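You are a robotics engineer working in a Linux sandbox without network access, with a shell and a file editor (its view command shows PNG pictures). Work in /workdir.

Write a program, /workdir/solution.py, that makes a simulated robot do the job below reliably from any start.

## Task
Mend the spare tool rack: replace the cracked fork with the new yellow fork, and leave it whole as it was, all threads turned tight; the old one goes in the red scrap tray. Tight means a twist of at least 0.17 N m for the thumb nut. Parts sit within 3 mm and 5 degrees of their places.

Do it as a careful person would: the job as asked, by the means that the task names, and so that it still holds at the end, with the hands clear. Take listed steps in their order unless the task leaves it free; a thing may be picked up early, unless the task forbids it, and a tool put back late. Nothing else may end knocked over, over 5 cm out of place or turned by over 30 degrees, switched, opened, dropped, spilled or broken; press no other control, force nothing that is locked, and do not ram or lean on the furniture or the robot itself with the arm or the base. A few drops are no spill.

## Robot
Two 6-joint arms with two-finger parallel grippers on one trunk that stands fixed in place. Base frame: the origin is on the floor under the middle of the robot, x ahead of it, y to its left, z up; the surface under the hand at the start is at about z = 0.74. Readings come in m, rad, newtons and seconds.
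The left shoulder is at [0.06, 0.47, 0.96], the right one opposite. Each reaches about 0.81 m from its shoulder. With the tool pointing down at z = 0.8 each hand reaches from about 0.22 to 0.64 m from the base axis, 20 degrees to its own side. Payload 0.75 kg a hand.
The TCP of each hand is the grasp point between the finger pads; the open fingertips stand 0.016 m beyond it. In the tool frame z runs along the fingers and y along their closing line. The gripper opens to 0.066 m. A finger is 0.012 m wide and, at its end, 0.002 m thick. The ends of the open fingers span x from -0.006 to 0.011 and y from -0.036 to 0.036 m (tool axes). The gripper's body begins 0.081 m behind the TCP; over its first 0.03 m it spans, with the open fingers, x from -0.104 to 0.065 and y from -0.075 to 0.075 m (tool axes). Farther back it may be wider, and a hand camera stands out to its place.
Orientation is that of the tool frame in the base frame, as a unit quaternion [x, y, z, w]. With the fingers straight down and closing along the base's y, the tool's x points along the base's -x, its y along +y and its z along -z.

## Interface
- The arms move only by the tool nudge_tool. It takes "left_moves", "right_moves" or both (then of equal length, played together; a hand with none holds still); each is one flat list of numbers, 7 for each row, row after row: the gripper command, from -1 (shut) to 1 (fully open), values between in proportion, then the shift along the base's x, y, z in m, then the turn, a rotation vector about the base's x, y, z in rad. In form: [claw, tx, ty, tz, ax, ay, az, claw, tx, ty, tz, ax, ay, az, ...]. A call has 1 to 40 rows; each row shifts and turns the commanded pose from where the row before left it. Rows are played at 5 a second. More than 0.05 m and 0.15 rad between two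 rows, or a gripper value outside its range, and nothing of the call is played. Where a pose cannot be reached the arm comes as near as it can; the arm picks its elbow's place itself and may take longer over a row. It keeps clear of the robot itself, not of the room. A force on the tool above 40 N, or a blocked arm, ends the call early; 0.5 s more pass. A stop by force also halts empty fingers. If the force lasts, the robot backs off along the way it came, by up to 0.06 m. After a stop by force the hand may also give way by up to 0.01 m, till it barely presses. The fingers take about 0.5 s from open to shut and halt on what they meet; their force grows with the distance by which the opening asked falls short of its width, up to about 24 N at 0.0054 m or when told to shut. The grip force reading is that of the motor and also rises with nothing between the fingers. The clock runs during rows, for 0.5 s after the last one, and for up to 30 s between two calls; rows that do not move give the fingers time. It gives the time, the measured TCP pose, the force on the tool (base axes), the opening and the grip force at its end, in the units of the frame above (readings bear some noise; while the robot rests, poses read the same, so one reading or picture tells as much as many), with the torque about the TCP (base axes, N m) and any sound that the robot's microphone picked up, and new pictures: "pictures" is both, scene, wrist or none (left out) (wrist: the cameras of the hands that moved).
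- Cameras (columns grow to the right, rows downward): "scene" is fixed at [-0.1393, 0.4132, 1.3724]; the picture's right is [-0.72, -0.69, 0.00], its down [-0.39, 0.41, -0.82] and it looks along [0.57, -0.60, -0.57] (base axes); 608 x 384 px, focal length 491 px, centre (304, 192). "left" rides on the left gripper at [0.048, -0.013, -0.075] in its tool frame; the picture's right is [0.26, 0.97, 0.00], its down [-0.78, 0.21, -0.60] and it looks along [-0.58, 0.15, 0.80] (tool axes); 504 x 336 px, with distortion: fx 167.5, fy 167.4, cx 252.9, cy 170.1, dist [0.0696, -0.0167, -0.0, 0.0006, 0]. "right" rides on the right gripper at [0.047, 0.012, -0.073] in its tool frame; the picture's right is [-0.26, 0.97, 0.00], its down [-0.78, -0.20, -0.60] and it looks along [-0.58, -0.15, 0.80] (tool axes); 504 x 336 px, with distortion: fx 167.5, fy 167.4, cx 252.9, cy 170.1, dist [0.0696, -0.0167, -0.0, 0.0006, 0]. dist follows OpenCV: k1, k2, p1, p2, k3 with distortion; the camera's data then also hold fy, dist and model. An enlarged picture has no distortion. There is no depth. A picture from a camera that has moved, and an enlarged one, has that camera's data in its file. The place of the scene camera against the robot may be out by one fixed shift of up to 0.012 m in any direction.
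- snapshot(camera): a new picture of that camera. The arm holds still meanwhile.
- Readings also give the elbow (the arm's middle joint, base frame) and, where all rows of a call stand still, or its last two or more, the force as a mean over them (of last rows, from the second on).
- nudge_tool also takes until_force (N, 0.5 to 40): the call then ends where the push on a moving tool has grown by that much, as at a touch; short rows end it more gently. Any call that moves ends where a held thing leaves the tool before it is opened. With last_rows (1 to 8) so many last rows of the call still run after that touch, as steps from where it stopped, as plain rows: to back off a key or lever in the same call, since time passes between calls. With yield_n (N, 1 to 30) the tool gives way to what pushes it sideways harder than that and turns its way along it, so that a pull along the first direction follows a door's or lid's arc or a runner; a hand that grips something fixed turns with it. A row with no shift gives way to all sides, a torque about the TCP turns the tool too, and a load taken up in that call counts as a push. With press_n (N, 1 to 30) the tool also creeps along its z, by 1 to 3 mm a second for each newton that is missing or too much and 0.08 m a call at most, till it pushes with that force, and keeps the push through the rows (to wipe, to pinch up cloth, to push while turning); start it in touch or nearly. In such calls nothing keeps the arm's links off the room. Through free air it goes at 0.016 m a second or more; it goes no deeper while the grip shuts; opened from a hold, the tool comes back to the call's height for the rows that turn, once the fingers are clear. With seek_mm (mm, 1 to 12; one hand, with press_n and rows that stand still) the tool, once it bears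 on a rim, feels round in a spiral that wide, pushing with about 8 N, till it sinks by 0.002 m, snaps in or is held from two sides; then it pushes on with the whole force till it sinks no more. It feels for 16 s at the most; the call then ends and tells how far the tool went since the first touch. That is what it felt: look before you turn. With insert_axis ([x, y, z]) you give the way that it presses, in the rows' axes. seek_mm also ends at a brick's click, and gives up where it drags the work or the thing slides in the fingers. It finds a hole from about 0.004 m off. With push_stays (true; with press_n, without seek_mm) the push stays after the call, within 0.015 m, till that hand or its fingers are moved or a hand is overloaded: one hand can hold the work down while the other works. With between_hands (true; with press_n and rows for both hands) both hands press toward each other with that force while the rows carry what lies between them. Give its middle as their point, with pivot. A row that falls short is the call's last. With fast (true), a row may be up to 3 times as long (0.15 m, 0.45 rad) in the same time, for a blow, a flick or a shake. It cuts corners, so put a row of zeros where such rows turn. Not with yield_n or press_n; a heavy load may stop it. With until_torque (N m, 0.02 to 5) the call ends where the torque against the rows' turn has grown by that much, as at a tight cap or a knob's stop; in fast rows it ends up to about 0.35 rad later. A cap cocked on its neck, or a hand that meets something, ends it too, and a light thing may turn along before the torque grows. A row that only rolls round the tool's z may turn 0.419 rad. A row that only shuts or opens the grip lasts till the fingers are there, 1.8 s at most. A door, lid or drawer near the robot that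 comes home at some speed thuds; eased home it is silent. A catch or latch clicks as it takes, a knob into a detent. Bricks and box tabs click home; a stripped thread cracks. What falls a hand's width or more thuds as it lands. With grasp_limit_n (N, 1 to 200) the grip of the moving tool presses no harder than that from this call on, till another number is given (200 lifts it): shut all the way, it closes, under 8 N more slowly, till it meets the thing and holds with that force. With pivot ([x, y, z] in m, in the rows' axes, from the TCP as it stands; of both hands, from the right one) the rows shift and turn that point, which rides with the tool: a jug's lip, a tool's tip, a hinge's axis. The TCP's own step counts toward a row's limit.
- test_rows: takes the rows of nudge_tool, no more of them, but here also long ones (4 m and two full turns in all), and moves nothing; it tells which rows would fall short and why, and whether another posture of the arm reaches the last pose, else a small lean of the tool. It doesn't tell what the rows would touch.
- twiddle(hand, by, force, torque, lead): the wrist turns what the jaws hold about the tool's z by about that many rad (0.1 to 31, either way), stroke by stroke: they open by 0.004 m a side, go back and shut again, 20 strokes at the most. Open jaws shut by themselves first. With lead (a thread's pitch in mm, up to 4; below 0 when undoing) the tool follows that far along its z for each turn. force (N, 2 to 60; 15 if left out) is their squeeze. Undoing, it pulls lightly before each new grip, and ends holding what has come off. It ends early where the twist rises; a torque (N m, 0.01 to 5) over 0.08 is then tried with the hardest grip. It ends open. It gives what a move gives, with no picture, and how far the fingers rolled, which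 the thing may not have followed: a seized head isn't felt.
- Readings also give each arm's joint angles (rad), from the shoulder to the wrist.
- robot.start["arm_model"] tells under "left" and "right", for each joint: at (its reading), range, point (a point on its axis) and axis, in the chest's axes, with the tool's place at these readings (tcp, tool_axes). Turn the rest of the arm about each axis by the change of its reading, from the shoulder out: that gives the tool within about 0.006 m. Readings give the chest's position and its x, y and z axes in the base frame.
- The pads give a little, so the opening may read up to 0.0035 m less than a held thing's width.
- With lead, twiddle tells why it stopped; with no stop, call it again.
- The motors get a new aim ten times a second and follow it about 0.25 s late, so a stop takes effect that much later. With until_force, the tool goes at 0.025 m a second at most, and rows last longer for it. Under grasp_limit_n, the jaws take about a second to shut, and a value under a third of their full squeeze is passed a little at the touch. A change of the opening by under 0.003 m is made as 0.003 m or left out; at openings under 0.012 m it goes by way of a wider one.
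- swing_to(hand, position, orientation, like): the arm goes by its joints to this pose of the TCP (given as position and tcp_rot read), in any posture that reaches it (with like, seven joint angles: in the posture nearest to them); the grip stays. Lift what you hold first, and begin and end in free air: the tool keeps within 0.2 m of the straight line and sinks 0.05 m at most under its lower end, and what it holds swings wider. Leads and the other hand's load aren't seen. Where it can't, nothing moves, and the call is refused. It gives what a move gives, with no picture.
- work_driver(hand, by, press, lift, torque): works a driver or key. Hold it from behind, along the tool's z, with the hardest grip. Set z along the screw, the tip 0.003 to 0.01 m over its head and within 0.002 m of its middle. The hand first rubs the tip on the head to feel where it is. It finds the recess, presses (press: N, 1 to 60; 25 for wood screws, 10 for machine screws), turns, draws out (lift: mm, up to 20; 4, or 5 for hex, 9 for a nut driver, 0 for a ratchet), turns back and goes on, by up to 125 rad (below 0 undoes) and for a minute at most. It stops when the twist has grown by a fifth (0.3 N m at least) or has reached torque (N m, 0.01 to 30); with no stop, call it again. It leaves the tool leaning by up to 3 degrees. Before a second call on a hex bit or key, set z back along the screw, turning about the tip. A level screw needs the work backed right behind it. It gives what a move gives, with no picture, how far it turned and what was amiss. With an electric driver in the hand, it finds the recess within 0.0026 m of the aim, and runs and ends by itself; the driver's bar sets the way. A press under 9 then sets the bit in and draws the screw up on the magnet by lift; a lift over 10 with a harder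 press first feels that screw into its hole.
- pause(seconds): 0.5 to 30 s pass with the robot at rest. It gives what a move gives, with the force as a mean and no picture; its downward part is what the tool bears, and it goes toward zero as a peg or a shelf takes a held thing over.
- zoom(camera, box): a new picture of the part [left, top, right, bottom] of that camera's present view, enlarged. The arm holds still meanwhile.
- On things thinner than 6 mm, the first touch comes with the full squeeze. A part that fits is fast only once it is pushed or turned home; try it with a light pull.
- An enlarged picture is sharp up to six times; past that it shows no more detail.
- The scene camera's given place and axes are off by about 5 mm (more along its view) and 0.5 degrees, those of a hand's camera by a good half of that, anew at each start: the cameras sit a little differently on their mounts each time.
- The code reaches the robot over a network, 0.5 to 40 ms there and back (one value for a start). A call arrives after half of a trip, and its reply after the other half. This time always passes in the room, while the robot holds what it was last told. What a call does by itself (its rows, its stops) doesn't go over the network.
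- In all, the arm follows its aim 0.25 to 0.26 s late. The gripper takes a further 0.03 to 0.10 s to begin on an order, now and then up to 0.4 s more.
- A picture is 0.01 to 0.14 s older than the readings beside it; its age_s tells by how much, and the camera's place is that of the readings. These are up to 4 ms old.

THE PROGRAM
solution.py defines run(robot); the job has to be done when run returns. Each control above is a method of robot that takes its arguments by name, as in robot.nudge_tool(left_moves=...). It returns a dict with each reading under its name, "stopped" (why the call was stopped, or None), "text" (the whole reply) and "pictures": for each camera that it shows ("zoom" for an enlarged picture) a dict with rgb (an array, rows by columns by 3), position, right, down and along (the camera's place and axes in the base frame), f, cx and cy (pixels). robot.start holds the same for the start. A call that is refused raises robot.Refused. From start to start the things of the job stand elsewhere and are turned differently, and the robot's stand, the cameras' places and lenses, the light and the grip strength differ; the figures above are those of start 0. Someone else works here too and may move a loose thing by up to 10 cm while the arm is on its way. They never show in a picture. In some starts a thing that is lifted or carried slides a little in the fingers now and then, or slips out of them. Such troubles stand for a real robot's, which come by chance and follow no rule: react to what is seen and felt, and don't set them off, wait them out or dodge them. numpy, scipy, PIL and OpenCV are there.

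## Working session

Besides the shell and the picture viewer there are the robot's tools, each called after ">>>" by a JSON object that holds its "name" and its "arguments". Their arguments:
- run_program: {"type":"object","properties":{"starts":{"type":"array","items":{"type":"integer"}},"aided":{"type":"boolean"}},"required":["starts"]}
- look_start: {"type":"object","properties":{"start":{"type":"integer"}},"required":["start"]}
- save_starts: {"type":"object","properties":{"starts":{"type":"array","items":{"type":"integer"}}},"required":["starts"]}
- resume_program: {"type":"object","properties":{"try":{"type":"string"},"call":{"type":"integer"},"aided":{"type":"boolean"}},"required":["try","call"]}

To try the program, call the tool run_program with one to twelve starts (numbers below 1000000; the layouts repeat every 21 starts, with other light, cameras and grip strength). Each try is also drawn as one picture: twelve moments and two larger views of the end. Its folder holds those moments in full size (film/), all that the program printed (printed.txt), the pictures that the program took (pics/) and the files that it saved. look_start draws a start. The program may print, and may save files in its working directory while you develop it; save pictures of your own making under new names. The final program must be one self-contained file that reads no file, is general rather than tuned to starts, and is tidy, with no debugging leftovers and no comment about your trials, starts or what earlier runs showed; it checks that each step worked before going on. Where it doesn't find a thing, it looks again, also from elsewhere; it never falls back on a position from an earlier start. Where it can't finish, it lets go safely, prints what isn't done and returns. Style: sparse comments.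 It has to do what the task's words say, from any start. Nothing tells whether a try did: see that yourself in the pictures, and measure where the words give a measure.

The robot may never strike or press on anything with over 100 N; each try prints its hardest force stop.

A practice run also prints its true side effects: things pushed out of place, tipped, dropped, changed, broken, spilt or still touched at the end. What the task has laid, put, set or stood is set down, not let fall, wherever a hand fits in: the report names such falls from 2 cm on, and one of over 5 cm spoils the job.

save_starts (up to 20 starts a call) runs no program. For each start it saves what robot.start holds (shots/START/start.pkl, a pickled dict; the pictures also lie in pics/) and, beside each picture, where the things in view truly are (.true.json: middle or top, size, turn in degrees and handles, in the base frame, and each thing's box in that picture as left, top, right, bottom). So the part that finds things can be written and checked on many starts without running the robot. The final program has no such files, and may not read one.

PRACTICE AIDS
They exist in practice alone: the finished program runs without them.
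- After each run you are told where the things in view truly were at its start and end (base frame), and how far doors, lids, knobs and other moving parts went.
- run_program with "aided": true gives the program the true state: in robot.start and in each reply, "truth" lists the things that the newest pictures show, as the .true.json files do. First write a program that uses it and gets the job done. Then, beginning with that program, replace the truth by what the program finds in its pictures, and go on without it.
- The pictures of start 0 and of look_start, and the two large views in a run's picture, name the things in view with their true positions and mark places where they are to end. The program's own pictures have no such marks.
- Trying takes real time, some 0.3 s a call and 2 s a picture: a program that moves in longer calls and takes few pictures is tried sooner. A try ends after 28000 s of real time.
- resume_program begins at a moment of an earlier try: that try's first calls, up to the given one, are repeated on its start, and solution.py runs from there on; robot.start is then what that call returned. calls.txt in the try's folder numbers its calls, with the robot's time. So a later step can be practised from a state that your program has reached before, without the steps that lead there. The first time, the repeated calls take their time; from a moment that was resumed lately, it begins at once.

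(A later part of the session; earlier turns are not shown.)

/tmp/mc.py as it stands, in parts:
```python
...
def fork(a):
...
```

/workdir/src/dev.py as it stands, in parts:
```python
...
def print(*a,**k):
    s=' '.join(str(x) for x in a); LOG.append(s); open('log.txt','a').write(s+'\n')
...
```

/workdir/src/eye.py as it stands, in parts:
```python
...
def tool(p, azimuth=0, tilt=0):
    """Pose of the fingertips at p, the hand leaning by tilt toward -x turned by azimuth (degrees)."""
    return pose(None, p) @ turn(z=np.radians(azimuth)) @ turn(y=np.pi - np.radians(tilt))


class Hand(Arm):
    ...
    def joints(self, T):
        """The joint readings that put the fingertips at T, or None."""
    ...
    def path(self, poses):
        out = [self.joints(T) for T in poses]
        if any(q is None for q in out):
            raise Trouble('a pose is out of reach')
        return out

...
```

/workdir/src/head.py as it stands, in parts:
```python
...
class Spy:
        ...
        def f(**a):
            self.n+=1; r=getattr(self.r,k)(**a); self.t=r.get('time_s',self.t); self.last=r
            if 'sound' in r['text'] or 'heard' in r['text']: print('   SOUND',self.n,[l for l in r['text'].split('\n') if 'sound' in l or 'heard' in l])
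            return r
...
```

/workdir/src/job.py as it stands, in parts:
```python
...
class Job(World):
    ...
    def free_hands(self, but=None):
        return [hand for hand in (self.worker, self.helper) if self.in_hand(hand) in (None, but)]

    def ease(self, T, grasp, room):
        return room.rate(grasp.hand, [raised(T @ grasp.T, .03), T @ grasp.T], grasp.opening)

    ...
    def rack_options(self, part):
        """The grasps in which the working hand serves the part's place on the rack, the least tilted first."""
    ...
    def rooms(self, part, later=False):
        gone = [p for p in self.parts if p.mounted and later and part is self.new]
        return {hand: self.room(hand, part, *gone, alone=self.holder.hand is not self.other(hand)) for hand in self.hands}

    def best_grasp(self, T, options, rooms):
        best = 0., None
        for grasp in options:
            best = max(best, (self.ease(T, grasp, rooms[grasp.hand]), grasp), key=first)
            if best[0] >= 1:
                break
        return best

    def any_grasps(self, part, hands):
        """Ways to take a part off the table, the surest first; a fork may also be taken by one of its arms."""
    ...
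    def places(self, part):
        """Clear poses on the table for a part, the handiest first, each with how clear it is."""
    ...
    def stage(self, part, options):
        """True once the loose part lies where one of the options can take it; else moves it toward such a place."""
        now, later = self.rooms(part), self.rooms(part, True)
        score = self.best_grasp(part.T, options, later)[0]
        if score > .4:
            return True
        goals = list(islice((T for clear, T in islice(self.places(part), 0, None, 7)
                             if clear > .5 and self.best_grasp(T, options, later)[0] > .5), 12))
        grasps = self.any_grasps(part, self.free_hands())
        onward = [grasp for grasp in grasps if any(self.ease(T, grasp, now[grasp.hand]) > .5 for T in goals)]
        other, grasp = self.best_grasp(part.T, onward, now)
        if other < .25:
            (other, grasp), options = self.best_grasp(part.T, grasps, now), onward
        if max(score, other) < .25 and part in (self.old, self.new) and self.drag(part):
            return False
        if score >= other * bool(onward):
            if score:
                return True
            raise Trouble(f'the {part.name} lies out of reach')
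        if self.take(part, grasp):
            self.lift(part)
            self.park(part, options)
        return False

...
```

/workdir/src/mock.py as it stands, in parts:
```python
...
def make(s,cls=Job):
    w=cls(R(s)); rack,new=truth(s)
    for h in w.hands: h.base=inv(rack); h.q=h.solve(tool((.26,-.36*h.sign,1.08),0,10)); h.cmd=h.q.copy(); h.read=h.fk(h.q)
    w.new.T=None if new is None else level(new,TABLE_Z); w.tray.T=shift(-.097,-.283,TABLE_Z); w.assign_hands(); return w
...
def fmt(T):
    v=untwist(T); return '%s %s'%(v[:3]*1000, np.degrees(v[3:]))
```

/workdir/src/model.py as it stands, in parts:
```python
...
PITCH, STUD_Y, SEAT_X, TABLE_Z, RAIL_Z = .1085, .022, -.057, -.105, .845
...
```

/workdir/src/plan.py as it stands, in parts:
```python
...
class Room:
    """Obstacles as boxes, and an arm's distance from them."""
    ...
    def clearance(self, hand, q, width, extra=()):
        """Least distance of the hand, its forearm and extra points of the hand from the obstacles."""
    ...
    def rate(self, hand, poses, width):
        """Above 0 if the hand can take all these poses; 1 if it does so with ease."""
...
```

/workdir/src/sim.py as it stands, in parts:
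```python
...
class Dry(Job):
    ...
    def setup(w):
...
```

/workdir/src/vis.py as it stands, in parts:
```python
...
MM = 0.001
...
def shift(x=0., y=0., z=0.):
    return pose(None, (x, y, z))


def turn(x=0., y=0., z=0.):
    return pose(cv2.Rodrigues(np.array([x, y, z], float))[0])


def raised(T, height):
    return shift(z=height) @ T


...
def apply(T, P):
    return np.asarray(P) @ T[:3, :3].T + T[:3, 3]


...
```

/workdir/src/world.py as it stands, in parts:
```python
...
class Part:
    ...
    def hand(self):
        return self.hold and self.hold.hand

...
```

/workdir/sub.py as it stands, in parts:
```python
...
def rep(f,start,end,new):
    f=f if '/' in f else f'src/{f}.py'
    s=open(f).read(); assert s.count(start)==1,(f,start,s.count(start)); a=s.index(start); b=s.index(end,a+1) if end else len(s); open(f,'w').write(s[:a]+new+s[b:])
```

```bash
cd /workdir; sed -n 312,333p src/job.py; cat /tmp/mc.py; cat src/sim.py; cat /tmp/mcf.txt | head -80; cat /tmp/main.py; cat src/main.py src/main_dev.py
```

```text
        if self.take(part, grasp):
            self.lift(part)
            self.park(part, options)
        return False

    def drag(self, fork):
        """Draw a fork into the open with the shut fingertips between its arms; False if no hand reaches there."""
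        rooms, middle = self.rooms(fork), lambda: apply(fork.T, (SEAT_X, 0, .006))
        pull = shift(np.copysign(.055, -.17 - fork.T[0, 3]))
        ways = [(hand, tool(middle(), a * hand.sign, tilt))
                for tilt in (15, 25, 35, 45) for a in (0, 25, 50, -25) for hand in self.free_hands()]
        score, hand, T = max(((min(rooms[hand].rate(hand, [raised(T, .03), T, pull @ T], 0), .6), hand, T)
                              for hand, T in ways), key=first)
        if not score:
            return False
        self.make_way(hand)
        self.travel(hand, raised(T, .025) @ shift(z=-.02), .04)
        self.sight(hand, fork)
        if np.linalg.norm(middle() - T[:3, 3]) < .015:
            T = pose(T[:3, :3], middle())
            hand.grip(.003)
            hand.settle(raised(T, .015), .002)
import sys; sys.path.insert(0,'src')
from sim import *
from multiprocessing import Pool
def fork(a):
    s,k=a; w=make(s,Dry); w.setup(); rng=np.random.default_rng([s,k]); T0=w.new.T
    things=Room([i for i in w.items(lambda p:p is not w.new) if i[0] is not TABLE_TOP]+KEEP_OUT)
    while k:
        a=rng.uniform(0,7); r=rng.uniform(.03,.1); c=shift(-.018)
        T=shift(r*np.cos(a),r*np.sin(a))@T0@c@turn(z=rng.uniform(-.5,.5))@inv(c)
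        P=apply(T,points_of(w.new.items())); m=(T@c)[:3,3]
        if not(things.distance(P).min()<.003 or m[0]<-.22 or m[1]>.33 or m[0]>.1): w.new.T=T; break
    p=fmt(w.new.T); t=time.process_time()
    try: w.persist(w.stage,w.new,w.rack_options(w.new)); res='ok'
    except Trouble as e: res=f'FAIL {e}'
    return f'{s} {k} {res} {p} cpu {time.process_time()-t:.0f} worst {w.worst[0]*1000:.0f} '+' '.join(w.log[:12])
def nut(a):
    s,k=a; w=make(s,Dry); w.setup(); rng=np.random.default_rng([s,k])
    w.persist(w.stage,w.new,w.rack_options(w.new)); w.persist(w.pull_holder); w.persist(w.offer_holder); w.persist(w.hand_over,w.helper); w.persist(w.hold_aside)
    for part in (*w.nuts,w.strip,w.old): w.persist(w.dismount,part)
    w.persist(w.mount,w.new); w.persist(w.mount,w.strip); out=[]; n=w.nuts[0]; q=w.worker.q.copy()
    things=Room([i for i in w.items(lambda p:p is not n) if i[0] is not TABLE_TOP]+KEEP_OUT)
    for k in range(6):
        while True:
            T=shift(rng.uniform(-.23,-.05),rng.uniform(-.12,.12)-.05*w.worker.sign,TABLE_Z)@turn(z=rng.uniform(0,7))
            if things.distance(T[None,:3,3]).min()>.012: break
        n.T,n.hold=T,None; n.rest([0,1,1,1,2,2][k]); w.log=[]; w.worst=1,None; w.worker.q=q; t=time.process_time()
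        try: w.persist(w.fetch,n,w.rack_options(n)); res='ok'
        except Trouble as e: res=f'FAIL {e}'
        out.append(f'{s} lie {[0,1,1,1,2,2][k]} {res} {fmt(T)} cpu {time.process_time()-t:.0f} worst {w.worst[0]*1000:.0f} '+' '.join(w.log[:12]))
    return '\n'.join(out)
if __name__=='__main__':
    f=eval(sys.argv[1]); ks=eval(sys.argv[2]); ss=eval(sys.argv[3]) if len(sys.argv)>3 else range(21)
    with Pool(2) as p:
        for o in p.imap(f,[(s,k) for s in ss for k in ks]): print(o,flush=True)
"""Kinematic dry run of the whole plan."""
from mock import *
import job, traceback
class Dry(Job):
    verbose=False
    def setup(w):
        w.worst=(1,None); w.moves=0; w.log=[]
        for h in w.hands:
            def follow(path,width=None,h=h,**k):
                h.q=path[-1].copy(); h.cmd=h.q.copy(); h.read=h.fk(h.q); w.moves+=1
                if width is not None: h.grip(width)
                return True
            def grip(width,h=h,**k):
                h.width=width if width>0 else w.expect; return h.width
            h.follow,h.grip,h.relax,h.swing=follow,grip,lambda:None,lambda q,h=h:h.follow([q])
            h.look=lambda *a:None; h.width=OPEN
    def travel(w,hand,T,width=None):
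        room=w.room(hand); ex=points_of(w.held(hand)); wd=max(hand.width,width or 0); path=room.route(hand,T,wd,ex)
        c=min(room.clearance(hand,q,wd,ex) for q in path)
        if c<w.worst[0]: w.worst=c,w.step
        hand.follow(path,width=width)
    def look(w,*a): return True
    def measure(w,hand,part,*a,**k): return part.pose,1.
    def spot(w,*a): return True
    def prepare(w): return True
    def take(w,part,grasp): w.expect=grasp.width; w.log.append(f'{grasp.hand.name[0]}:{part.name.split()[0]}'); return super().take(part,grasp)
    def lower(w,hand,G,depth):
        p=[p for p in w.parts if p.hand is hand][0]; z=w.floor
        hand.move(raised(hand.tip,z-p.pose[2,3])); return True
    def set_down(w,part,T): w.floor=T[2,3]; w.log.append('(%d,%d)'%tuple(T[:2,3]*1000)); return super().set_down(part,T)
    def put_on(w,part,seat,yaw=0.): w.floor=seat; return super().put_on(part,seat,yaw)
    def reach_nut(w,nut,plan): w.expect=.02; w.off=True; return super().reach_nut(nut,plan)
    def start_nut(w,nut): w.off=False; return super().start_nut(nut)
    def comes_off(w,nut): return True
    def twist_nut(w,nut,plan): return .3,1
    def grip_holder(w,g): w.expect=g.width; return super().grip_holder(g)
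    def hand_over(w,hand):
        r=super().hand_over(hand); w.log.append('meet(%d,%d) L%.2f q4 %.1f'%(*w.holder.pose[:2,3]*1000,w.lever(hand,w.holder.pose),hand.q[4])); return r
    def hold_aside(w):
        r=super().hold_aside(); w.log.append('aside(%d,%d) L%.2f'%(*w.holder.pose[:2,3]*1000,w.lever(w.helper,w.holder.pose))); return r
    def holder_yaw(w,hand): w.yaws=getattr(w,'yaws',0)+1; return 30 if w.yaws==1 else 0
    def look_for(w,hands,part,place):
        T=w.tray0 if part is w.tray else w.where[part]; r=super().look_for(hands,part,place); part.T=T; return r
    def search(w,hands,part): w.tray0=w.tray.T; w.where={part:part.T}; super().search(hands,part)
    def regroup(w): raise
    def drag(w,fork):
        ok=super().drag(fork); w.log.append(f'drag {ok}')
        if ok: fork.T=shift(np.copysign(.04,-.17-fork.T[0,3]))@fork.T
        return ok
    def persist(w,step,*a):
        w.step=step.__name__+' '+' '.join(getattr(x,'name','') for x in a[:1]); t=time.process_time(); super().persist(step,*a)
        if w.verbose: print(w.step,'%.1f'%(time.process_time()-t),w.log[-2:])
def dry(s,change=None):
    w=make(s,Dry); w.setup(); t=time.process_time()
    if w.new.T is None: w.new.T=shift(-.15,.2,TABLE_Z)
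    if change: change(w)
    try: w.mend(); res='ok'
    except Trouble as e: res=f'FAIL in {w.step}: {e}'+(traceback.format_exc() if Dry.verbose else '')
    print(s,w.worker.name,res,'cpu %.0f'%(time.process_time()-t),'worst %.1f %s'%(w.worst[0]*1000,w.worst[1]),' '.join(w.log),flush=True)
if __name__=='__main__':
    Dry.verbose=len(sys.argv)==2
    for s in sys.argv[1:]: dry(int(s))
0 0 ok [-110.4   87.4 -105. ] [  0.   0. -36.] cpu 6 worst 16 l:new (-127,-20)
0 1 FAIL the new fork lies out of reach [ -82.5   97.7 -105. ] [  0.    0.  -51.1] cpu 4 worst 1000 drag False
0 2 ok [ -92.4  117.4 -105. ] [  0.    0.  -45.9] cpu 16 worst 12 drag True l:new (-178,-96)
0 3 ok [-139.4  131.  -105. ] [  0.    0.  -25.2] cpu 6 worst 17 l:new (-127,-80)
0 4 ok [-197.9   85.  -105. ] [  0.    0.  -52.1] cpu 9 worst -0 r:new (-183,-7)
1 0 ok [-107.6  205.4 -105. ] [  -0.   -0. -126.] cpu 0 worst 1000 
1 1 ok [-157.2  258.5 -105. ] [  -0.    -0.  -125.6] cpu 0 worst 1000 
1 2 ok [-168.9  206.5 -105. ] [  -0.    -0.  -130.6] cpu 0 worst 1000 
1 3 ok [ -68.8  209.8 -105. ] [  -0.    -0.  -128.5] cpu 0 worst 1000 
1 4 ok [-183.9  235.4 -105. ] [  -0.    -0.  -101.8] cpu 0 worst 1000 
2 0 ok [  72.  284. -105.] [0. 0. 0.] cpu 0 worst 1000 
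2 1 ok [ 101.3  298.7 -105. ] [ 0.   0.  -1.4] cpu 3 worst 21 l:new (-127,79)
2 2 ok [  11.5  295.7 -105. ] [ 0.   0.  11.2] cpu 0 worst 1000 
2 3 ok [  21.1  326.  -105. ] [0.  0.  2.2] cpu 0 worst 1000 
2 4 ok [  53.6  323.1 -105. ] [ 0.   0.  20.7] cpu 0 worst 1000 
3 0 ok [-150.    79.9 -105. ] [0. 0. 3.] cpu 0 worst 1000 
3 1 ok [-161.8  134.4 -105. ] [ 0.   0.  -6.1] cpu 7 worst 17 l:new (-193,-44)
3 2 ok [-132.4   95.2 -105. ] [  0.   0. -23.] cpu 4 worst 16 l:new (-136,-64)
3 3 ok [-113.3  123.  -105. ] [ 0.   0.  31.6] cpu 0 worst 1000 
3 4 ok [ -89.1   73.5 -105. ] [  0.    0.  -18.9] cpu 10 worst 16 l:new (-107,-20)
4 0 ok [ -97.1  263.1 -105. ] [ 0.  0. -6.] cpu 5 worst 20 l:new (-127,-20)
4 1 ok [ -48.2  289.9 -105. ] [  0.    0.  -26.3] cpu 8 worst 21 l:new (-158,-96)
4 2 ok [-132.3  184.  -105. ] [  0.    0.  -25.8] cpu 8 worst 17 l:new (-193,-44)
4 3 ok [-102.1  208.7 -105. ] [  0.    0.  -26.9] cpu 5 worst 16 l:new (-136,-64)
4 4 ok [-116.9  302.2 -105. ] [  0.    0.  -31.9] cpu 8 worst 16 l:new (-158,-96)
5 0 ok [-127.3  -47.7 -105. ] [  0.   0. -29.] cpu 0 worst 1000 
5 1 ok [ -85.   -92.4 -105. ] [  0.    0.  -17.8] cpu 4 worst 13 l:new (-127,79)
5 2 ok [-132.1   13.4 -105. ] [  0.    0.  -23.8] cpu 0 worst 1000 
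5 3 ok [-117.3  -77.4 -105. ] [  0.   0. -21.] cpu 0 worst 1000 
5 4 ok [-138.6  -16.5 -105. ] [  0.    0.  -25.1] cpu 0 worst 1000 
6 0 ok [-155.9  209.8 -105. ] [  -0.   -0. -116.] cpu 8 worst 13 l:new (-191,-116)
6 1 ok [-208.6  156.7 -105. ] [  -0.    -0.  -127.2] cpu 6 worst 13 l:new (-191,-116)
6 2 ok [-130.4  233.9 -105. ] [  -0.   -0. -132.] cpu 7 worst 13 l:new (-191,-116)
6 3 ok [-189.7  176.4 -105. ] [  -0.    -0.  -140.5] cpu 6 worst 13 l:new (-191,-116)
6 4 ok [-186.5  251.  -105. ] [  -0.    -0.  -105.6] cpu 6 worst 13 l:new (-191,-116)
7 0 ok [-149.5  188.9 -105. ] [  0.   0. 118.] cpu 3 worst 18 l:new (-178,-63)
7 1 ok [-120.4  161.3 -105. ] [  0.    0.  100.2] cpu 8 worst 16 l:new (-183,-47) r:new (-193,24)
7 2 ok [-177.7  240.8 -105. ] [  0.    0.  142.9] cpu 6 worst 17 l:new (-193,-44) r:new (-136,-104)
7 3 ok [ -95.2  210.8 -105. ] [  0.    0.  100.7] cpu 6 worst 12 l:new (-178,-63)
7 4 ok [-142.   238.8 -105. ] [  0.    0.  116.4] cpu 4 worst 18 l:new (-178,-63)
8 0 ok [-106.2  -45.2 -105. ] [0. 0. 9.] cpu 0 worst 1000 
8 1 FAIL there is no free way [ -76.7   20.6 -105. ] [ 0.   0.  -6.6] cpu 10 worst 9 r:new (-138,-56)
8 2 ok [-176.2  -31.2 -105. ] [0.  0.  2.8] cpu 0 worst 1000 
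8 3 ok [-145.7   -5.5 -105. ] [0.  0.  0.1] cpu 0 worst 1000 
8 4 ok [-135.2  -29.7 -105. ] [0.  0.  3.9] cpu 0 worst 1000 
9 0 ok [ -96.4  183.8 -105. ] [ 0.  0. 41.] cpu 3 worst 23 l:new (-129,-92)
9 1 ok [-152.7  225.7 -105. ] [ 0.   0.  61.6] cpu 3 worst 19 l:new (-127,-60)
9 2 ok [-119.2  143.7 -105. ] [ 0.   0.  62.7] cpu 3 worst 15 l:new (-129,-92)
9 3 ok [-113.5  215.5 -105. ] [ 0.  0. 44.] cpu 3 worst 19 l:new (-127,-60)
9 4 ok [-182.7  162.4 -105. ] [ 0.   0.  58.2] cpu 0 worst 1000 
10 0 ok [-124.8  -47.9 -105. ] [  0.   0. -26.] cpu 0 worst 1000 
10 1 ok [ -83.3   30.9 -105. ] [ 0.   0.  -4.5] cpu 10 worst 6 l:new (-109,27)
10 2 ok [-148.9   34.6 -105. ] [0.  0.  1.1] cpu 0 worst 1000 
10 3 ok [-167.6 -109.1 -105. ] [  0.    0.  -50.5] cpu 0 worst 1000 
10 4 ok [-143.  -17. -105.] [ 0.   0.  -9.5] cpu 0 worst 1000 
11 0 ok [-106.4  260.3 -105. ] [ 0.  0. 65.] cpu 7 worst 17 l:new (-193,24)
11 1 ok [-145.4  184.2 -105. ] [ 0.   0.  91.8] cpu 9 worst 11 l:new (-173,24)
11 2 ok [ -50.2  260.8 -105. ] [ 0.   0.  70.3] cpu 8 worst 17 l:new (-193,24)
11 3 ok [ -19.7  295.1 -105. ] [ 0.   0.  36.4] cpu 8 worst 17 l:new (-127,-80)
11 4 ok [ -82.9  301.8 -105. ] [ 0.   0.  67.9] cpu 7 worst 17 l:new (-127,-80)
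12 0 ok [ -52.4  280.6 -105. ] [ 0.  0. 36.] cpu 8 worst 17 l:new (-127,-80)
12 1 ok [ -67.   216.8 -105. ] [0.  0.  7.4] cpu 5 worst 21 l:new (-127,-80)
12 2 ok [ -83.5  276.4 -105. ] [ 0.   0.  16.1] cpu 7 worst 19 l:new (-127,-20)
12 3 ok [ -16.8  301.8 -105. ] [ 0.   0.  22.2] cpu 7 worst 19 l:new (-127,-20)
12 4 ok [ -83.   289.1 -105. ] [ 0.   0.  31.8] cpu 7 worst 18 l:new (-127,-20)
13 0 ok [   2.4  289.  -105. ] [ 0.  0. 42.] cpu 6 worst 17 l:new (-127,-60)
13 1 ok [  73.   302.6 -105. ] [ 0.   0.  15.4] cpu 7 worst 18 l:new (-178,-116)
13 2 ok [ -57.4  314.8 -105. ] [ 0.   0.  25.4] cpu 7 worst 18 l:new (-178,-116)
13 3 ok [ -39.9  316.5 -105. ] [ 0.  0. 29.] cpu 7 worst 18 l:new (-178,-116)
13 4 ok [ -81.1  246.3 -105. ] [ 0.   0.  29.3] cpu 4 worst 17 l:new (-127,-60)
14 0 ok [-140.2  179.9 -105. ] [  0.   0. 154.] cpu 12 worst 11 l:new (-158,156) l:new (-136,184)
14 1 ok [-153.2  252.9 -105. ] [  0.    0.  129.6] cpu 0 worst 1000 
14 2 ok [-142.7  123.7 -105. ] [  0.    0.  147.3] cpu 12 worst 5 drag False l:new (-200,67)
14 3 ok [-228.8  202.9 -105. ] [  0.    0.  151.3] cpu 7 worst 16 l:new (-191,96)
14 4 ok [-166.7  244.8 -105. ] [  0.    0.  126.9] cpu 0 worst 1000 
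15 0 FAIL there is no free way [-138.5   21.6 -105. ] [  -0.   -0. -166.] cpu 12 worst 1 l:new (-136,184)
15 1 ok [-169.8   34.3 -105. ] [  -0.    -0.  -147.7] cpu 4 worst 17 l:new (-202,79)
15 2 ok [-155.6  -28.6 -105. ] [  -0.    -0.  -179.2] cpu 9 worst 10 l:new (-202,79)
15 3 ok [-170.   -63.2 -105. ] [  -0.    -0.  -151.2] cpu 5 worst 17 l:new (-202,79)
15 4 ok [-184.6  -52.2 -105. ] [  -0.   -0. -180.] cpu 5 worst 17 l:new (-202,79)
def main(robot):
    w=restore(Dev,robot,BLOB); h=w.worker; nut=w.nuts[0]; h.trim[:]=0
    def pictures():
        room=w.room(h,nut)
        for tilt,az in ((4,30),(20,0),(35,0),(35,50),(35,-40),(44,20),(44,70)):
            T=tool(apply(nut.T,(0,0,.02)),az*h.sign,tilt)@shift(z=-.03)
            if room.rate(h,[T],OPEN)>.3:
                w.travel(h,T,OPEN); print('VIEW',nut.lie,tilt,az); w.measure(h,nut,LOOSE)
        w.note('true',h,h.tip,nut)
    def tip_down(part):
        ways=lambda:[nut.grasp(h,tilt,a+180*(tilt<0)) for tilt in TILTS[::-1] for a in ([0] if nut.lie==1 else nut.turns)]
        if not (w.stage(nut,ways()) and w.take(nut,w.best_grasp(nut.T,ways(),w.rooms(nut))[1])): return False
        w.lift(nut); T=nut.hold.T
        nut.hold=nut.hold._replace(T=NUT_LIES[nut.lie+1]@inv(NUT_LIES[nut.lie])@turn(z=-np.arctan2(T[1,2],T[0,2]))@T); nut.rest(nut.lie+1)
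        return w.park(nut)
    pictures()
    for k in range(2):
        w.persist(tip_down,nut); pictures()
    w.persist(w.fetch,nut,w.rack_options(nut)); w.park(nut); pictures()
    print('DONE')
from job import *


def run(robot):
    job = Job(robot)
    try:
        job.mend()
    except Exception as trouble:
        print(f'Giving up: {trouble}')
        job.give_up()
    print('Not done: ' + '; '.join(job.undone()) if job.undone() else 'The rack is mended.')
def main(robot):
    w=Dev(Spy(robot)); w.rack=truerack(robot)
    try: w.mend()
    except Exception as e:
        print(traceback.format_exc()); why=repr(e); w.give_up(); print('FAILED',why,w.undone(),w.robot.n,w.robot.t)
    else: print('DONE',w.undone(),w.robot.n,w.robot.t)
```

```bash
cd /workdir; tail -26 /tmp/mcf.txt; cat src/mock.py; cat > /tmp/t7.py <<'E'
import sys; sys.path.insert(0,'src')
from sim import *
s=int(sys.argv[1]); w=make(s,Dry); w.setup(); part=w.new
print(w.worker.name,fmt(part.T))
options=w.rack_options(part); now,later=w.rooms(part),w.rooms(part,True)
print('direct',w.best_grasp(part.T,options,later)[0])
goals=list(islice((T for clear,T in islice(w.places(part),0,None,7) if clear>.5 and w.best_grasp(T,options,later)[0]>.5),12))
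for T in goals: print('goal',fmt(T))
grasps=w.any_grasps(part,w.free_hands())
for g in grasps:
    e=w.ease(part.T,g,now[g.hand]); o=max(w.ease(T,g,now[g.hand]) for T in goals)
    if e>0: print(g.hand.name,fmt(g.T),g.width,'%.2f %.2f'%(e,o))
E
OMP_NUM_THREADS=1 python3 /tmp/t7.py 15; OMP_NUM_THREADS=1 python3 /tmp/t7.py 14
```

```text
16 1 FAIL the new fork lies out of reach [-130.6  -67.5 -105. ] [  -0.    -0.  -109.2] cpu 6 worst 1000 drag False
16 2 FAIL the new fork lies out of reach [-112.2  -18.7 -105. ] [  -0.   -0. -110.] cpu 6 worst 1000 drag False
16 3 FAIL the new fork lies out of reach [ -99.1  -11.9 -105. ] [  0.    0.  -79.5] cpu 6 worst 1000 drag False
16 4 ok [-147.5 -114.1 -105. ] [  -0.    -0.  -120.1] cpu 23 worst 12 l:new (-191,-76) l:new (-193,-15)
17 0 ok [-141.6  169.  -105. ] [  0.   0. -42.] cpu 5 worst 17 l:new (-136,-64)
17 1 ok [-144.3  131.6 -105. ] [  0.    0.  -28.6] cpu 4 worst 18 l:new (-136,-64)
17 2 ok [-179.9   94.8 -105. ] [  0.    0.  -70.6] cpu 4 worst 21 l:new (-136,-64)
17 3 ok [ -85.3  184.6 -105. ] [  0.    0.  -30.5] cpu 6 worst 20 l:new (-136,-64)
17 4 ok [-103.7  245.2 -105. ] [  0.    0.  -49.1] cpu 6 worst 21 l:new (-136,-64)
18 0 ok [-133.8   46.4 -105. ] [  -0.   -0. -131.] cpu 7 worst 9 r:new (-178,-116)
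18 1 ok [-178.1  -24.9 -105. ] [  -0.    -0.  -151.3] cpu 3 worst 16 r:new (-178,-116)
18 2 ok [-190.9   83.9 -105. ] [  -0.    -0.  -120.8] cpu 13 worst 17 l:new (-116,-104)
18 3 ok [-103.   -2. -105.] [  -0.    -0.  -107.8] cpu 9 worst 14 drag True drag True r:new (-136,-104)
18 4 ok [-135.6    0.  -105. ] [  -0.    -0.  -121.8] cpu 7 worst 18 drag True r:new (-178,-116)
19 0 ok [ -10.  263. -105.] [  -0.   -0. -180.] cpu 0 worst 1000 
19 1 ok [ -85.7  247.6 -105. ] [  0.    0.  164.2] cpu 15 worst 15 l:new (-129,67)
19 2 ok [ -14.9  308.5 -105. ] [  0.    0.  156.5] cpu 15 worst 15 l:new (-129,67)
19 3 ok [ -76.1  252.  -105. ] [  -0.    -0.  -176.1] cpu 0 worst 1000 
19 4 ok [ -59.   312.3 -105. ] [  0.    0.  163.9] cpu 13 worst 17 l:new (-129,67)
20 0 ok [-105.   142.3 -105. ] [0. 0. 4.] cpu 7 worst 18 l:new (-127,79)
20 1 ok [-182.5  177.2 -105. ] [ 0.   0.  31.8] cpu 0 worst 1000 
20 2 ok [-100.1  210.7 -105. ] [  0.   0. -20.] cpu 0 worst 1000 
20 3 ok [-165.5  109.2 -105. ] [ 0.   0.  14.3] cpu 0 worst 1000 
20 4 ok [ -88.2   98.8 -105. ] [ 0.   0.  -3.2] cpu 10 worst 6 l:new (-109,67)
the new fork lies out of reach
the new fork lies out of reach
import sys,json,pickle,time; sys.path.insert(0,'src')
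from job import *
np.set_printoptions(precision=1,suppress=True,linewidth=170)
def truth(s):
    out=[]
    for c in ('scene','left','right'): out+=json.load(open(f'shots/{s}/pics/000_{c}.true.json'))['things']
    f=[t for t in out if t['name']=='cracked fork'][0]; P=lambda f:pose(None,f['centre'])@turn(z=np.radians(f['yaw']-90))@shift(.018,0,-.004)
    n=[t for t in out if t['name']=='yellow fork' and t['centre'][2]<.8]
    return P(f),(inv(P(f))@P(n[0]) if n else None)
class R:
    def __init__(s,st): s.start=pickle.load(open(f'shots/{st}/start.pkl','rb'))
def make(s,cls=Job):
    w=cls(R(s)); rack,new=truth(s)
    for h in w.hands: h.base=inv(rack); h.q=h.solve(tool((.26,-.36*h.sign,1.08),0,10)); h.cmd=h.q.copy(); h.read=h.fk(h.q)
    w.new.T=None if new is None else level(new,TABLE_Z); w.tray.T=shift(-.097,-.283,TABLE_Z); w.assign_hands(); return w
def load_ck(run,name,start,cls=Job):
    import glob
    n,st=pickle.load(open(glob.glob(f'runs/{run}*')[0]+f'/ck_{name}.pkl','rb')); w=cls(R(start)); objs=[w]+w.hands+w.parts
    for o,d in zip(objs,st):
        for k,v in d.items():
            tag=v[0] if isinstance(v,tuple) and v and isinstance(v[0],str) else None
            setattr(o,k,objs[v[1]] if tag=='@' else Grasp(objs[v[1]],*v[2:]) if tag=='G' else v)
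    for n in w.nuts: n.rest(n.lie)
    return w
def fmt(T):
    v=untwist(T); return '%s %s'%(v[:3]*1000, np.degrees(v[3:]))
left [-138.5   21.6 -105. ] [  -0.   -0. -166.]
direct 0.0
goal [-136.4  104.  -105. ] [ 0.  0. 40.]
goal [-202.4   80.  -105. ] [  -0.   -0. -180.]
goal [-127.6  100.  -105. ] [0. 0. 0.]
goal [-193.6   76.  -105. ] [  -0.   -0. -140.]
goal [-178.5  116.8 -105. ] [ 0.  0. 80.]
goal [-129.9  132.8 -105. ] [ 0.  0. 20.]
goal [-129.9   27.2 -105. ] [  0.   0. -20.]
goal [-183.7    7.7 -105. ] [  -0.   -0. -120.]
goal [-178.5   23.2 -105. ] [  0.   0. -80.]
goal [-129.9   32.8 -105. ] [ 0.  0. 20.]
goal [-200.1    7.2 -105. ] [  -0.   -0. -160.]
goal [-109.9   67.2 -105. ] [  0.   0. -20.]
left [-64.1 -25.5   5. ] [-165.7    0.    70.3] 0.013 1.00 0.30
left [15.   0.   4.5] [-176.1    0.    37.4] 0.064 1.00 0.00
right [15.   0.   4.5] [-176.1    0.    37.4] 0.064 1.00 0.00
left [-10.    0.    4.5] [-171.2    0.    55.6] 0.064 1.00 0.00
right [-10.    0.    4.5] [-171.2    0.    55.6] 0.064 0.93 0.00
left [15.   0.   4.5] [-171.2    0.    55.6] 0.064 0.29 1.00
right [15.   0.   4.5] [-171.2    0.    55.6] 0.064 0.29 0.00
left [-10.    0.    4.5] [-165.7    0.    70.3] 0.064 0.25 0.47
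right [-10.    0.    4.5] [-165.7    0.    70.3] 0.064 0.25 0.00
left [-35.    0.    4.5] [-165.7    0.    70.3] 0.064 1.00 0.00
right [-35.    0.    4.5] [-165.7    0.    70.3] 0.064 0.69 0.00
left [-140.2  179.9 -105. ] [  0.   0. 154.]
direct 0.0
goal [-136.4  104.  -105. ] [ 0.  0. 40.]
goal [-202.4   80.  -105. ] [  -0.   -0. -180.]
goal [-127.6  100.  -105. ] [0. 0. 0.]
goal [-193.6   76.  -105. ] [  -0.   -0. -140.]
goal [-178.5  116.8 -105. ] [ 0.  0. 80.]
goal [-129.9  132.8 -105. ] [ 0.  0. 20.]
goal [-129.9   27.2 -105. ] [  0.   0. -20.]
goal [-183.7    7.7 -105. ] [  -0.   -0. -120.]
goal [-178.5   23.2 -105. ] [  0.   0. -80.]
goal [-129.9   32.8 -105. ] [ 0.  0. 20.]
goal [-200.1    7.2 -105. ] [  -0.   -0. -160.]
goal [-109.9   67.2 -105. ] [  0.   0. -20.]
left [15.   0.   4.5] [-179.     0.    18.8] 0.064 0.36 0.00
left [15.   0.   4.5] [  0. 180.   0.] 0.064 0.15 1.00
left [-10.    0.    4.5] [  -0. -165.   -0.] 0.064 0.13 0.59
```

```bash
cd /workdir; cat > /tmp/t8.py <<'E'
import sys; sys.path.insert(0,'src'); sys.path.insert(0,'/tmp')
from sim import *
import plan
old=Room.route
def route(self,hand,T,width,extra=()):
    try: return old(self,hand,T,width,extra)
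    except Trouble:
        print('from',fmt(hand.tip),hand.q,self.clearance(hand,hand.q,width,extra)*1000,'to',fmt(T),hand.joints(T),self.clearance(hand,hand.joints(T),width,extra)*1000,len(extra))
        for d in (.02,.04,.06,.08):
            q=hand.joints(shift(-d)@hand.tip); print(d,None if q is None else self.clearance(hand,q,width,extra)*1000)
        raise
Room.route=route
import mc
print(mc.fork((int(sys.argv[1]),int(sys.argv[2]))))
E
OMP_NUM_THREADS=1 python3 /tmp/t8.py 15 0 &  OMP_NUM_THREADS=1 python3 /tmp/t8.py 8 1; wait
```

```text
from [-133.3    1.5  -88. ] [  8.3 143.8  -2.7] [ 1.2  0.6  1.8 -1.   0.8  2.1] 9.0 to [-173.   -8.  -70.] [ 96.  114.4 -31.2] [ 1.2  0.9  1.2 -0.3  1.6  2.6] 11.968113 80
0.02 6.1465206
0.04 -13.85346
0.06 -28.01469
0.08 -36.77705
there is no free way
8 1 FAIL there is no free way [ -76.7   20.6 -105. ] [ 0.   0.  -6.6] cpu 10 worst 9 r:new (-138,-56)
from [-153.    18.   -88.5] [-17.6 143.1   5.7] [ 1.3  0.7  1.7 -0.8  0.9  2.1] 0.9853393 to [-124.9  193.6  -70.5] [150.9  54.9 -49. ] [ 0.4  0.6  1.9  0.6  1.1 -2.5] 20.67435 80
0.02 -14.136642
0.04 -28.433382
0.06 -37.277042
0.08 -59.954823
there is no free way
15 0 FAIL there is no free way [-138.5   21.6 -105. ] [  -0.   -0. -166.] cpu 13 worst 1 l:new (-136,184)
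```

```bash
cd /workdir; cat > /tmp/e.py <<'E'
from sub import *
rep('src/job.py','        goals = list(islice((T for clear','        if max(score, other) < .25','''        goals = [T for clear, T in islice(self.places(part), 0, None, 5)
                 if clear > .5 and self.best_grasp(T, options, later)[0] > .5][:120]
        grasps = self.any_grasps(part, self.free_hands())
        onward = [grasp for grasp in grasps if any(self.ease(T, grasp, now[grasp.hand]) > .5 for T in goals)]
        other, grasp = self.best_grasp(part.T, onward, now)
        detour = self.best_grasp(part.T, grasps, now)
        if other < min(.4, detour[0] - .1):
            (other, grasp), options = detour, onward
''')
E
cat sub.py; PYTHONPATH=. python3 /tmp/e.py; sed -n 288,316p src/job.py;  OMP_NUM_THREADS=1 python3 /tmp/mc.py fork "[0]"
```

```text
def sub(f,a,b):
    f=f if '/' in f else f'src/{f}.py'
    s=open(f).read(); assert s.count(a)==1,(f,a,s.count(a)); open(f,'w').write(s.replace(a,b))
def rep(f,start,end,new):
    f=f if '/' in f else f'src/{f}.py'
    s=open(f).read(); assert s.count(start)==1,(f,start,s.count(start)); a=s.index(start); b=s.index(end,a+1) if end else len(s); open(f,'w').write(s[:a]+new+s[b:])
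            self.survey(self.worker, 2)
        for part in self.parts:
            if part.hold and part is not self.holder:
                self.park(part)

    def stage(self, part, options):
        """True once the loose part lies where one of the options can take it; else moves it toward such a place."""
        now, later = self.rooms(part), self.rooms(part, True)
        score = self.best_grasp(part.T, options, later)[0]
        if score > .4:
            return True
        goals = [T for clear, T in islice(self.places(part), 0, None, 5)
                 if clear > .5 and self.best_grasp(T, options, later)[0] > .5][:120]
        grasps = self.any_grasps(part, self.free_hands())
        onward = [grasp for grasp in grasps if any(self.ease(T, grasp, now[grasp.hand]) > .5 for T in goals)]
        other, grasp = self.best_grasp(part.T, onward, now)
        detour = self.best_grasp(part.T, grasps, now)
        if other < min(.4, detour[0] - .1):
            (other, grasp), options = detour, onward
        if max(score, other) < .25 and part in (self.old, self.new) and self.drag(part):
            return False
        if score >= other * bool(onward):
            if score:
                return True
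            raise Trouble(f'the {part.name} lies out of reach')
        if self.take(part, grasp):
            self.lift(part)
            self.park(part, options)
        return False
0 0 ok [-110.4   87.4 -105. ] [  0.   0. -36.] cpu 13 worst 16 l:new (-127,-20)
1 0 ok [-107.6  205.4 -105. ] [  -0.   -0. -126.] cpu 0 worst 1000 
2 0 ok [  72.  284. -105.] [0. 0. 0.] cpu 0 worst 1000 
3 0 ok [-150.    79.9 -105. ] [0. 0. 3.] cpu 0 worst 1000 
4 0 ok [ -97.1  263.1 -105. ] [ 0.  0. -6.] cpu 14 worst 20 l:new (-127,-20)
5 0 ok [-127.3  -47.7 -105. ] [  0.   0. -29.] cpu 0 worst 1000 
6 0 ok [-155.9  209.8 -105. ] [  -0.   -0. -116.] cpu 14 worst 19 l:new (-127,59)
7 0 ok [-149.5  188.9 -105. ] [  0.   0. 118.] cpu 10 worst 16 l:new (-193,24)
8 0 ok [-106.2  -45.2 -105. ] [0. 0. 9.] cpu 0 worst 1000 
9 0 ok [ -96.4  183.8 -105. ] [ 0.  0. 41.] cpu 6 worst 23 l:new (-129,-92)
10 0 ok [-124.8  -47.9 -105. ] [  0.   0. -26.] cpu 0 worst 1000 
11 0 ok [-106.4  260.3 -105. ] [ 0.  0. 65.] cpu 14 worst 17 l:new (-193,24)
12 0 ok [ -52.4  280.6 -105. ] [ 0.  0. 36.] cpu 15 worst 17 l:new (-127,-80)
13 0 ok [   2.4  289.  -105. ] [ 0.  0. 42.] cpu 10 worst 17 l:new (-127,-60)
14 0 ok [-140.2  179.9 -105. ] [  0.   0. 154.] cpu 25 worst 9 l:new (-163,-12)
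15 0 ok [-138.5   21.6 -105. ] [  -0.   -0. -166.] cpu 19 worst 11 l:new (-182,19)
16 0 ok [-161.8  -72.2 -105. ] [  -0.   -0. -100.] cpu 15 worst 5 l:new (-178,-76)
17 0 ok [-141.6  169.  -105. ] [  0.   0. -42.] cpu 16 worst 17 l:new (-136,-64)
18 0 ok [-133.8   46.4 -105. ] [  -0.   -0. -131.] cpu 13 worst 9 r:new (-178,-116)
19 0 ok [ -10.  263. -105.] [  -0.   -0. -180.] cpu 0 worst 1000 
20 0 ok [-105.   142.3 -105. ] [0. 0. 4.] cpu 14 worst 18 l:new (-127,79)
```

```bash
cd /workdir; cat > /tmp/t9.py <<'E'
import sys; sys.path.insert(0,'src')
from sim import *
for s,p in ((0,(-82.5,97.7,-51.1)),(16,(-130.6,-67.5,-109.2)),(16,(-112.2,-18.7,-110)),(16,(-99.1,-11.9,-79.5)),(14,(-142.7,123.7,147.3)),(8,(-76.7,20.6,-6.6))):
    w=make(s,Dry); w.setup(); f=w.new; f.T=shift(p[0]*MM,p[1]*MM,TABLE_Z)@turn(z=np.radians(p[2])); rooms=w.rooms(f)
    m=apply(f.T,(SEAT_X,0,.006)); print(s,p,m*1000)
    for h in w.hands:
        ok=[]
        for tilt in (-15,5,15,25,35,45):
            for a in range(-100,181,20):
                T=tool(m,a*h.sign,tilt); r=rooms[h].rate(h,[raised(T,.03),T],0)
                if r>.2:
                    ok.append(f'{tilt}/{a}:{r:.1f}:'+''.join(str(int(min(9,10*rooms[h].rate(h,[shift(-d*np.cos(b),-d*np.sin(b))@T],0)))) for d in (.055,.035) for b in (0,-.8,.8)))
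        print('  ',h.name,' '.join(ok))
E
OMP_NUM_THREADS=1 python3 /tmp/t9.py
```

```text
0 (-82.5, 97.7, -51.1) [-118.3  142.1  -99. ]
   left 25/-20:0.6:099994 25/80:1.0:570680 25/100:0.4:390390 35/-40:0.6:000199 35/-20:0.7:011499 35/0:1.0:033699 35/20:1.0:011499 35/80:1.0:996999 35/100:0.8:990992 45/-40:1.0:000022 45/-20:1.0:000000 45/0:1.0:000044 45/20:1.0:000000 45/80:1.0:669999 45/100:1.0:996999
   right 35/40:0.3:000109 45/40:0.6:000022
16 (-130.6, -67.5, -109.2) [-111.9  -13.7  -99. ]
   left 45/-40:0.6:009009
   right 
16 (-112.2, -18.7, -110) [-92.7  34.9 -99. ]
   left 
   right 
16 (-99.1, -11.9, -79.5) [-109.5   44.1  -99. ]
   left 
   right 
14 (-142.7, 123.7, 147.3) [-94.7  92.9 -99. ]
   left 45/-20:1.0:066699 45/0:1.0:066699 45/20:0.6:006409
   right 
8 (-76.7, 20.6, -6.6) [-133.3   27.2  -99. ]
   left 35/0:0.6:000011 35/20:1.0:000000 35/40:1.0:000000 45/0:0.5:000000 45/20:0.7:000000 45/40:1.0:000000
   right 15/20:0.6:099980 25/20:0.6:000099 25/40:0.6:000394 35/-40:1.0:000000 35/-20:1.0:000000 35/0:1.0:000011 35/20:1.0:000000 35/40:0.3:000000 45/-40:1.0:000000 45/-20:0.7:000000 45/0:0.7:000000 45/20:0.7:000000 45/40:1.0:000000
```

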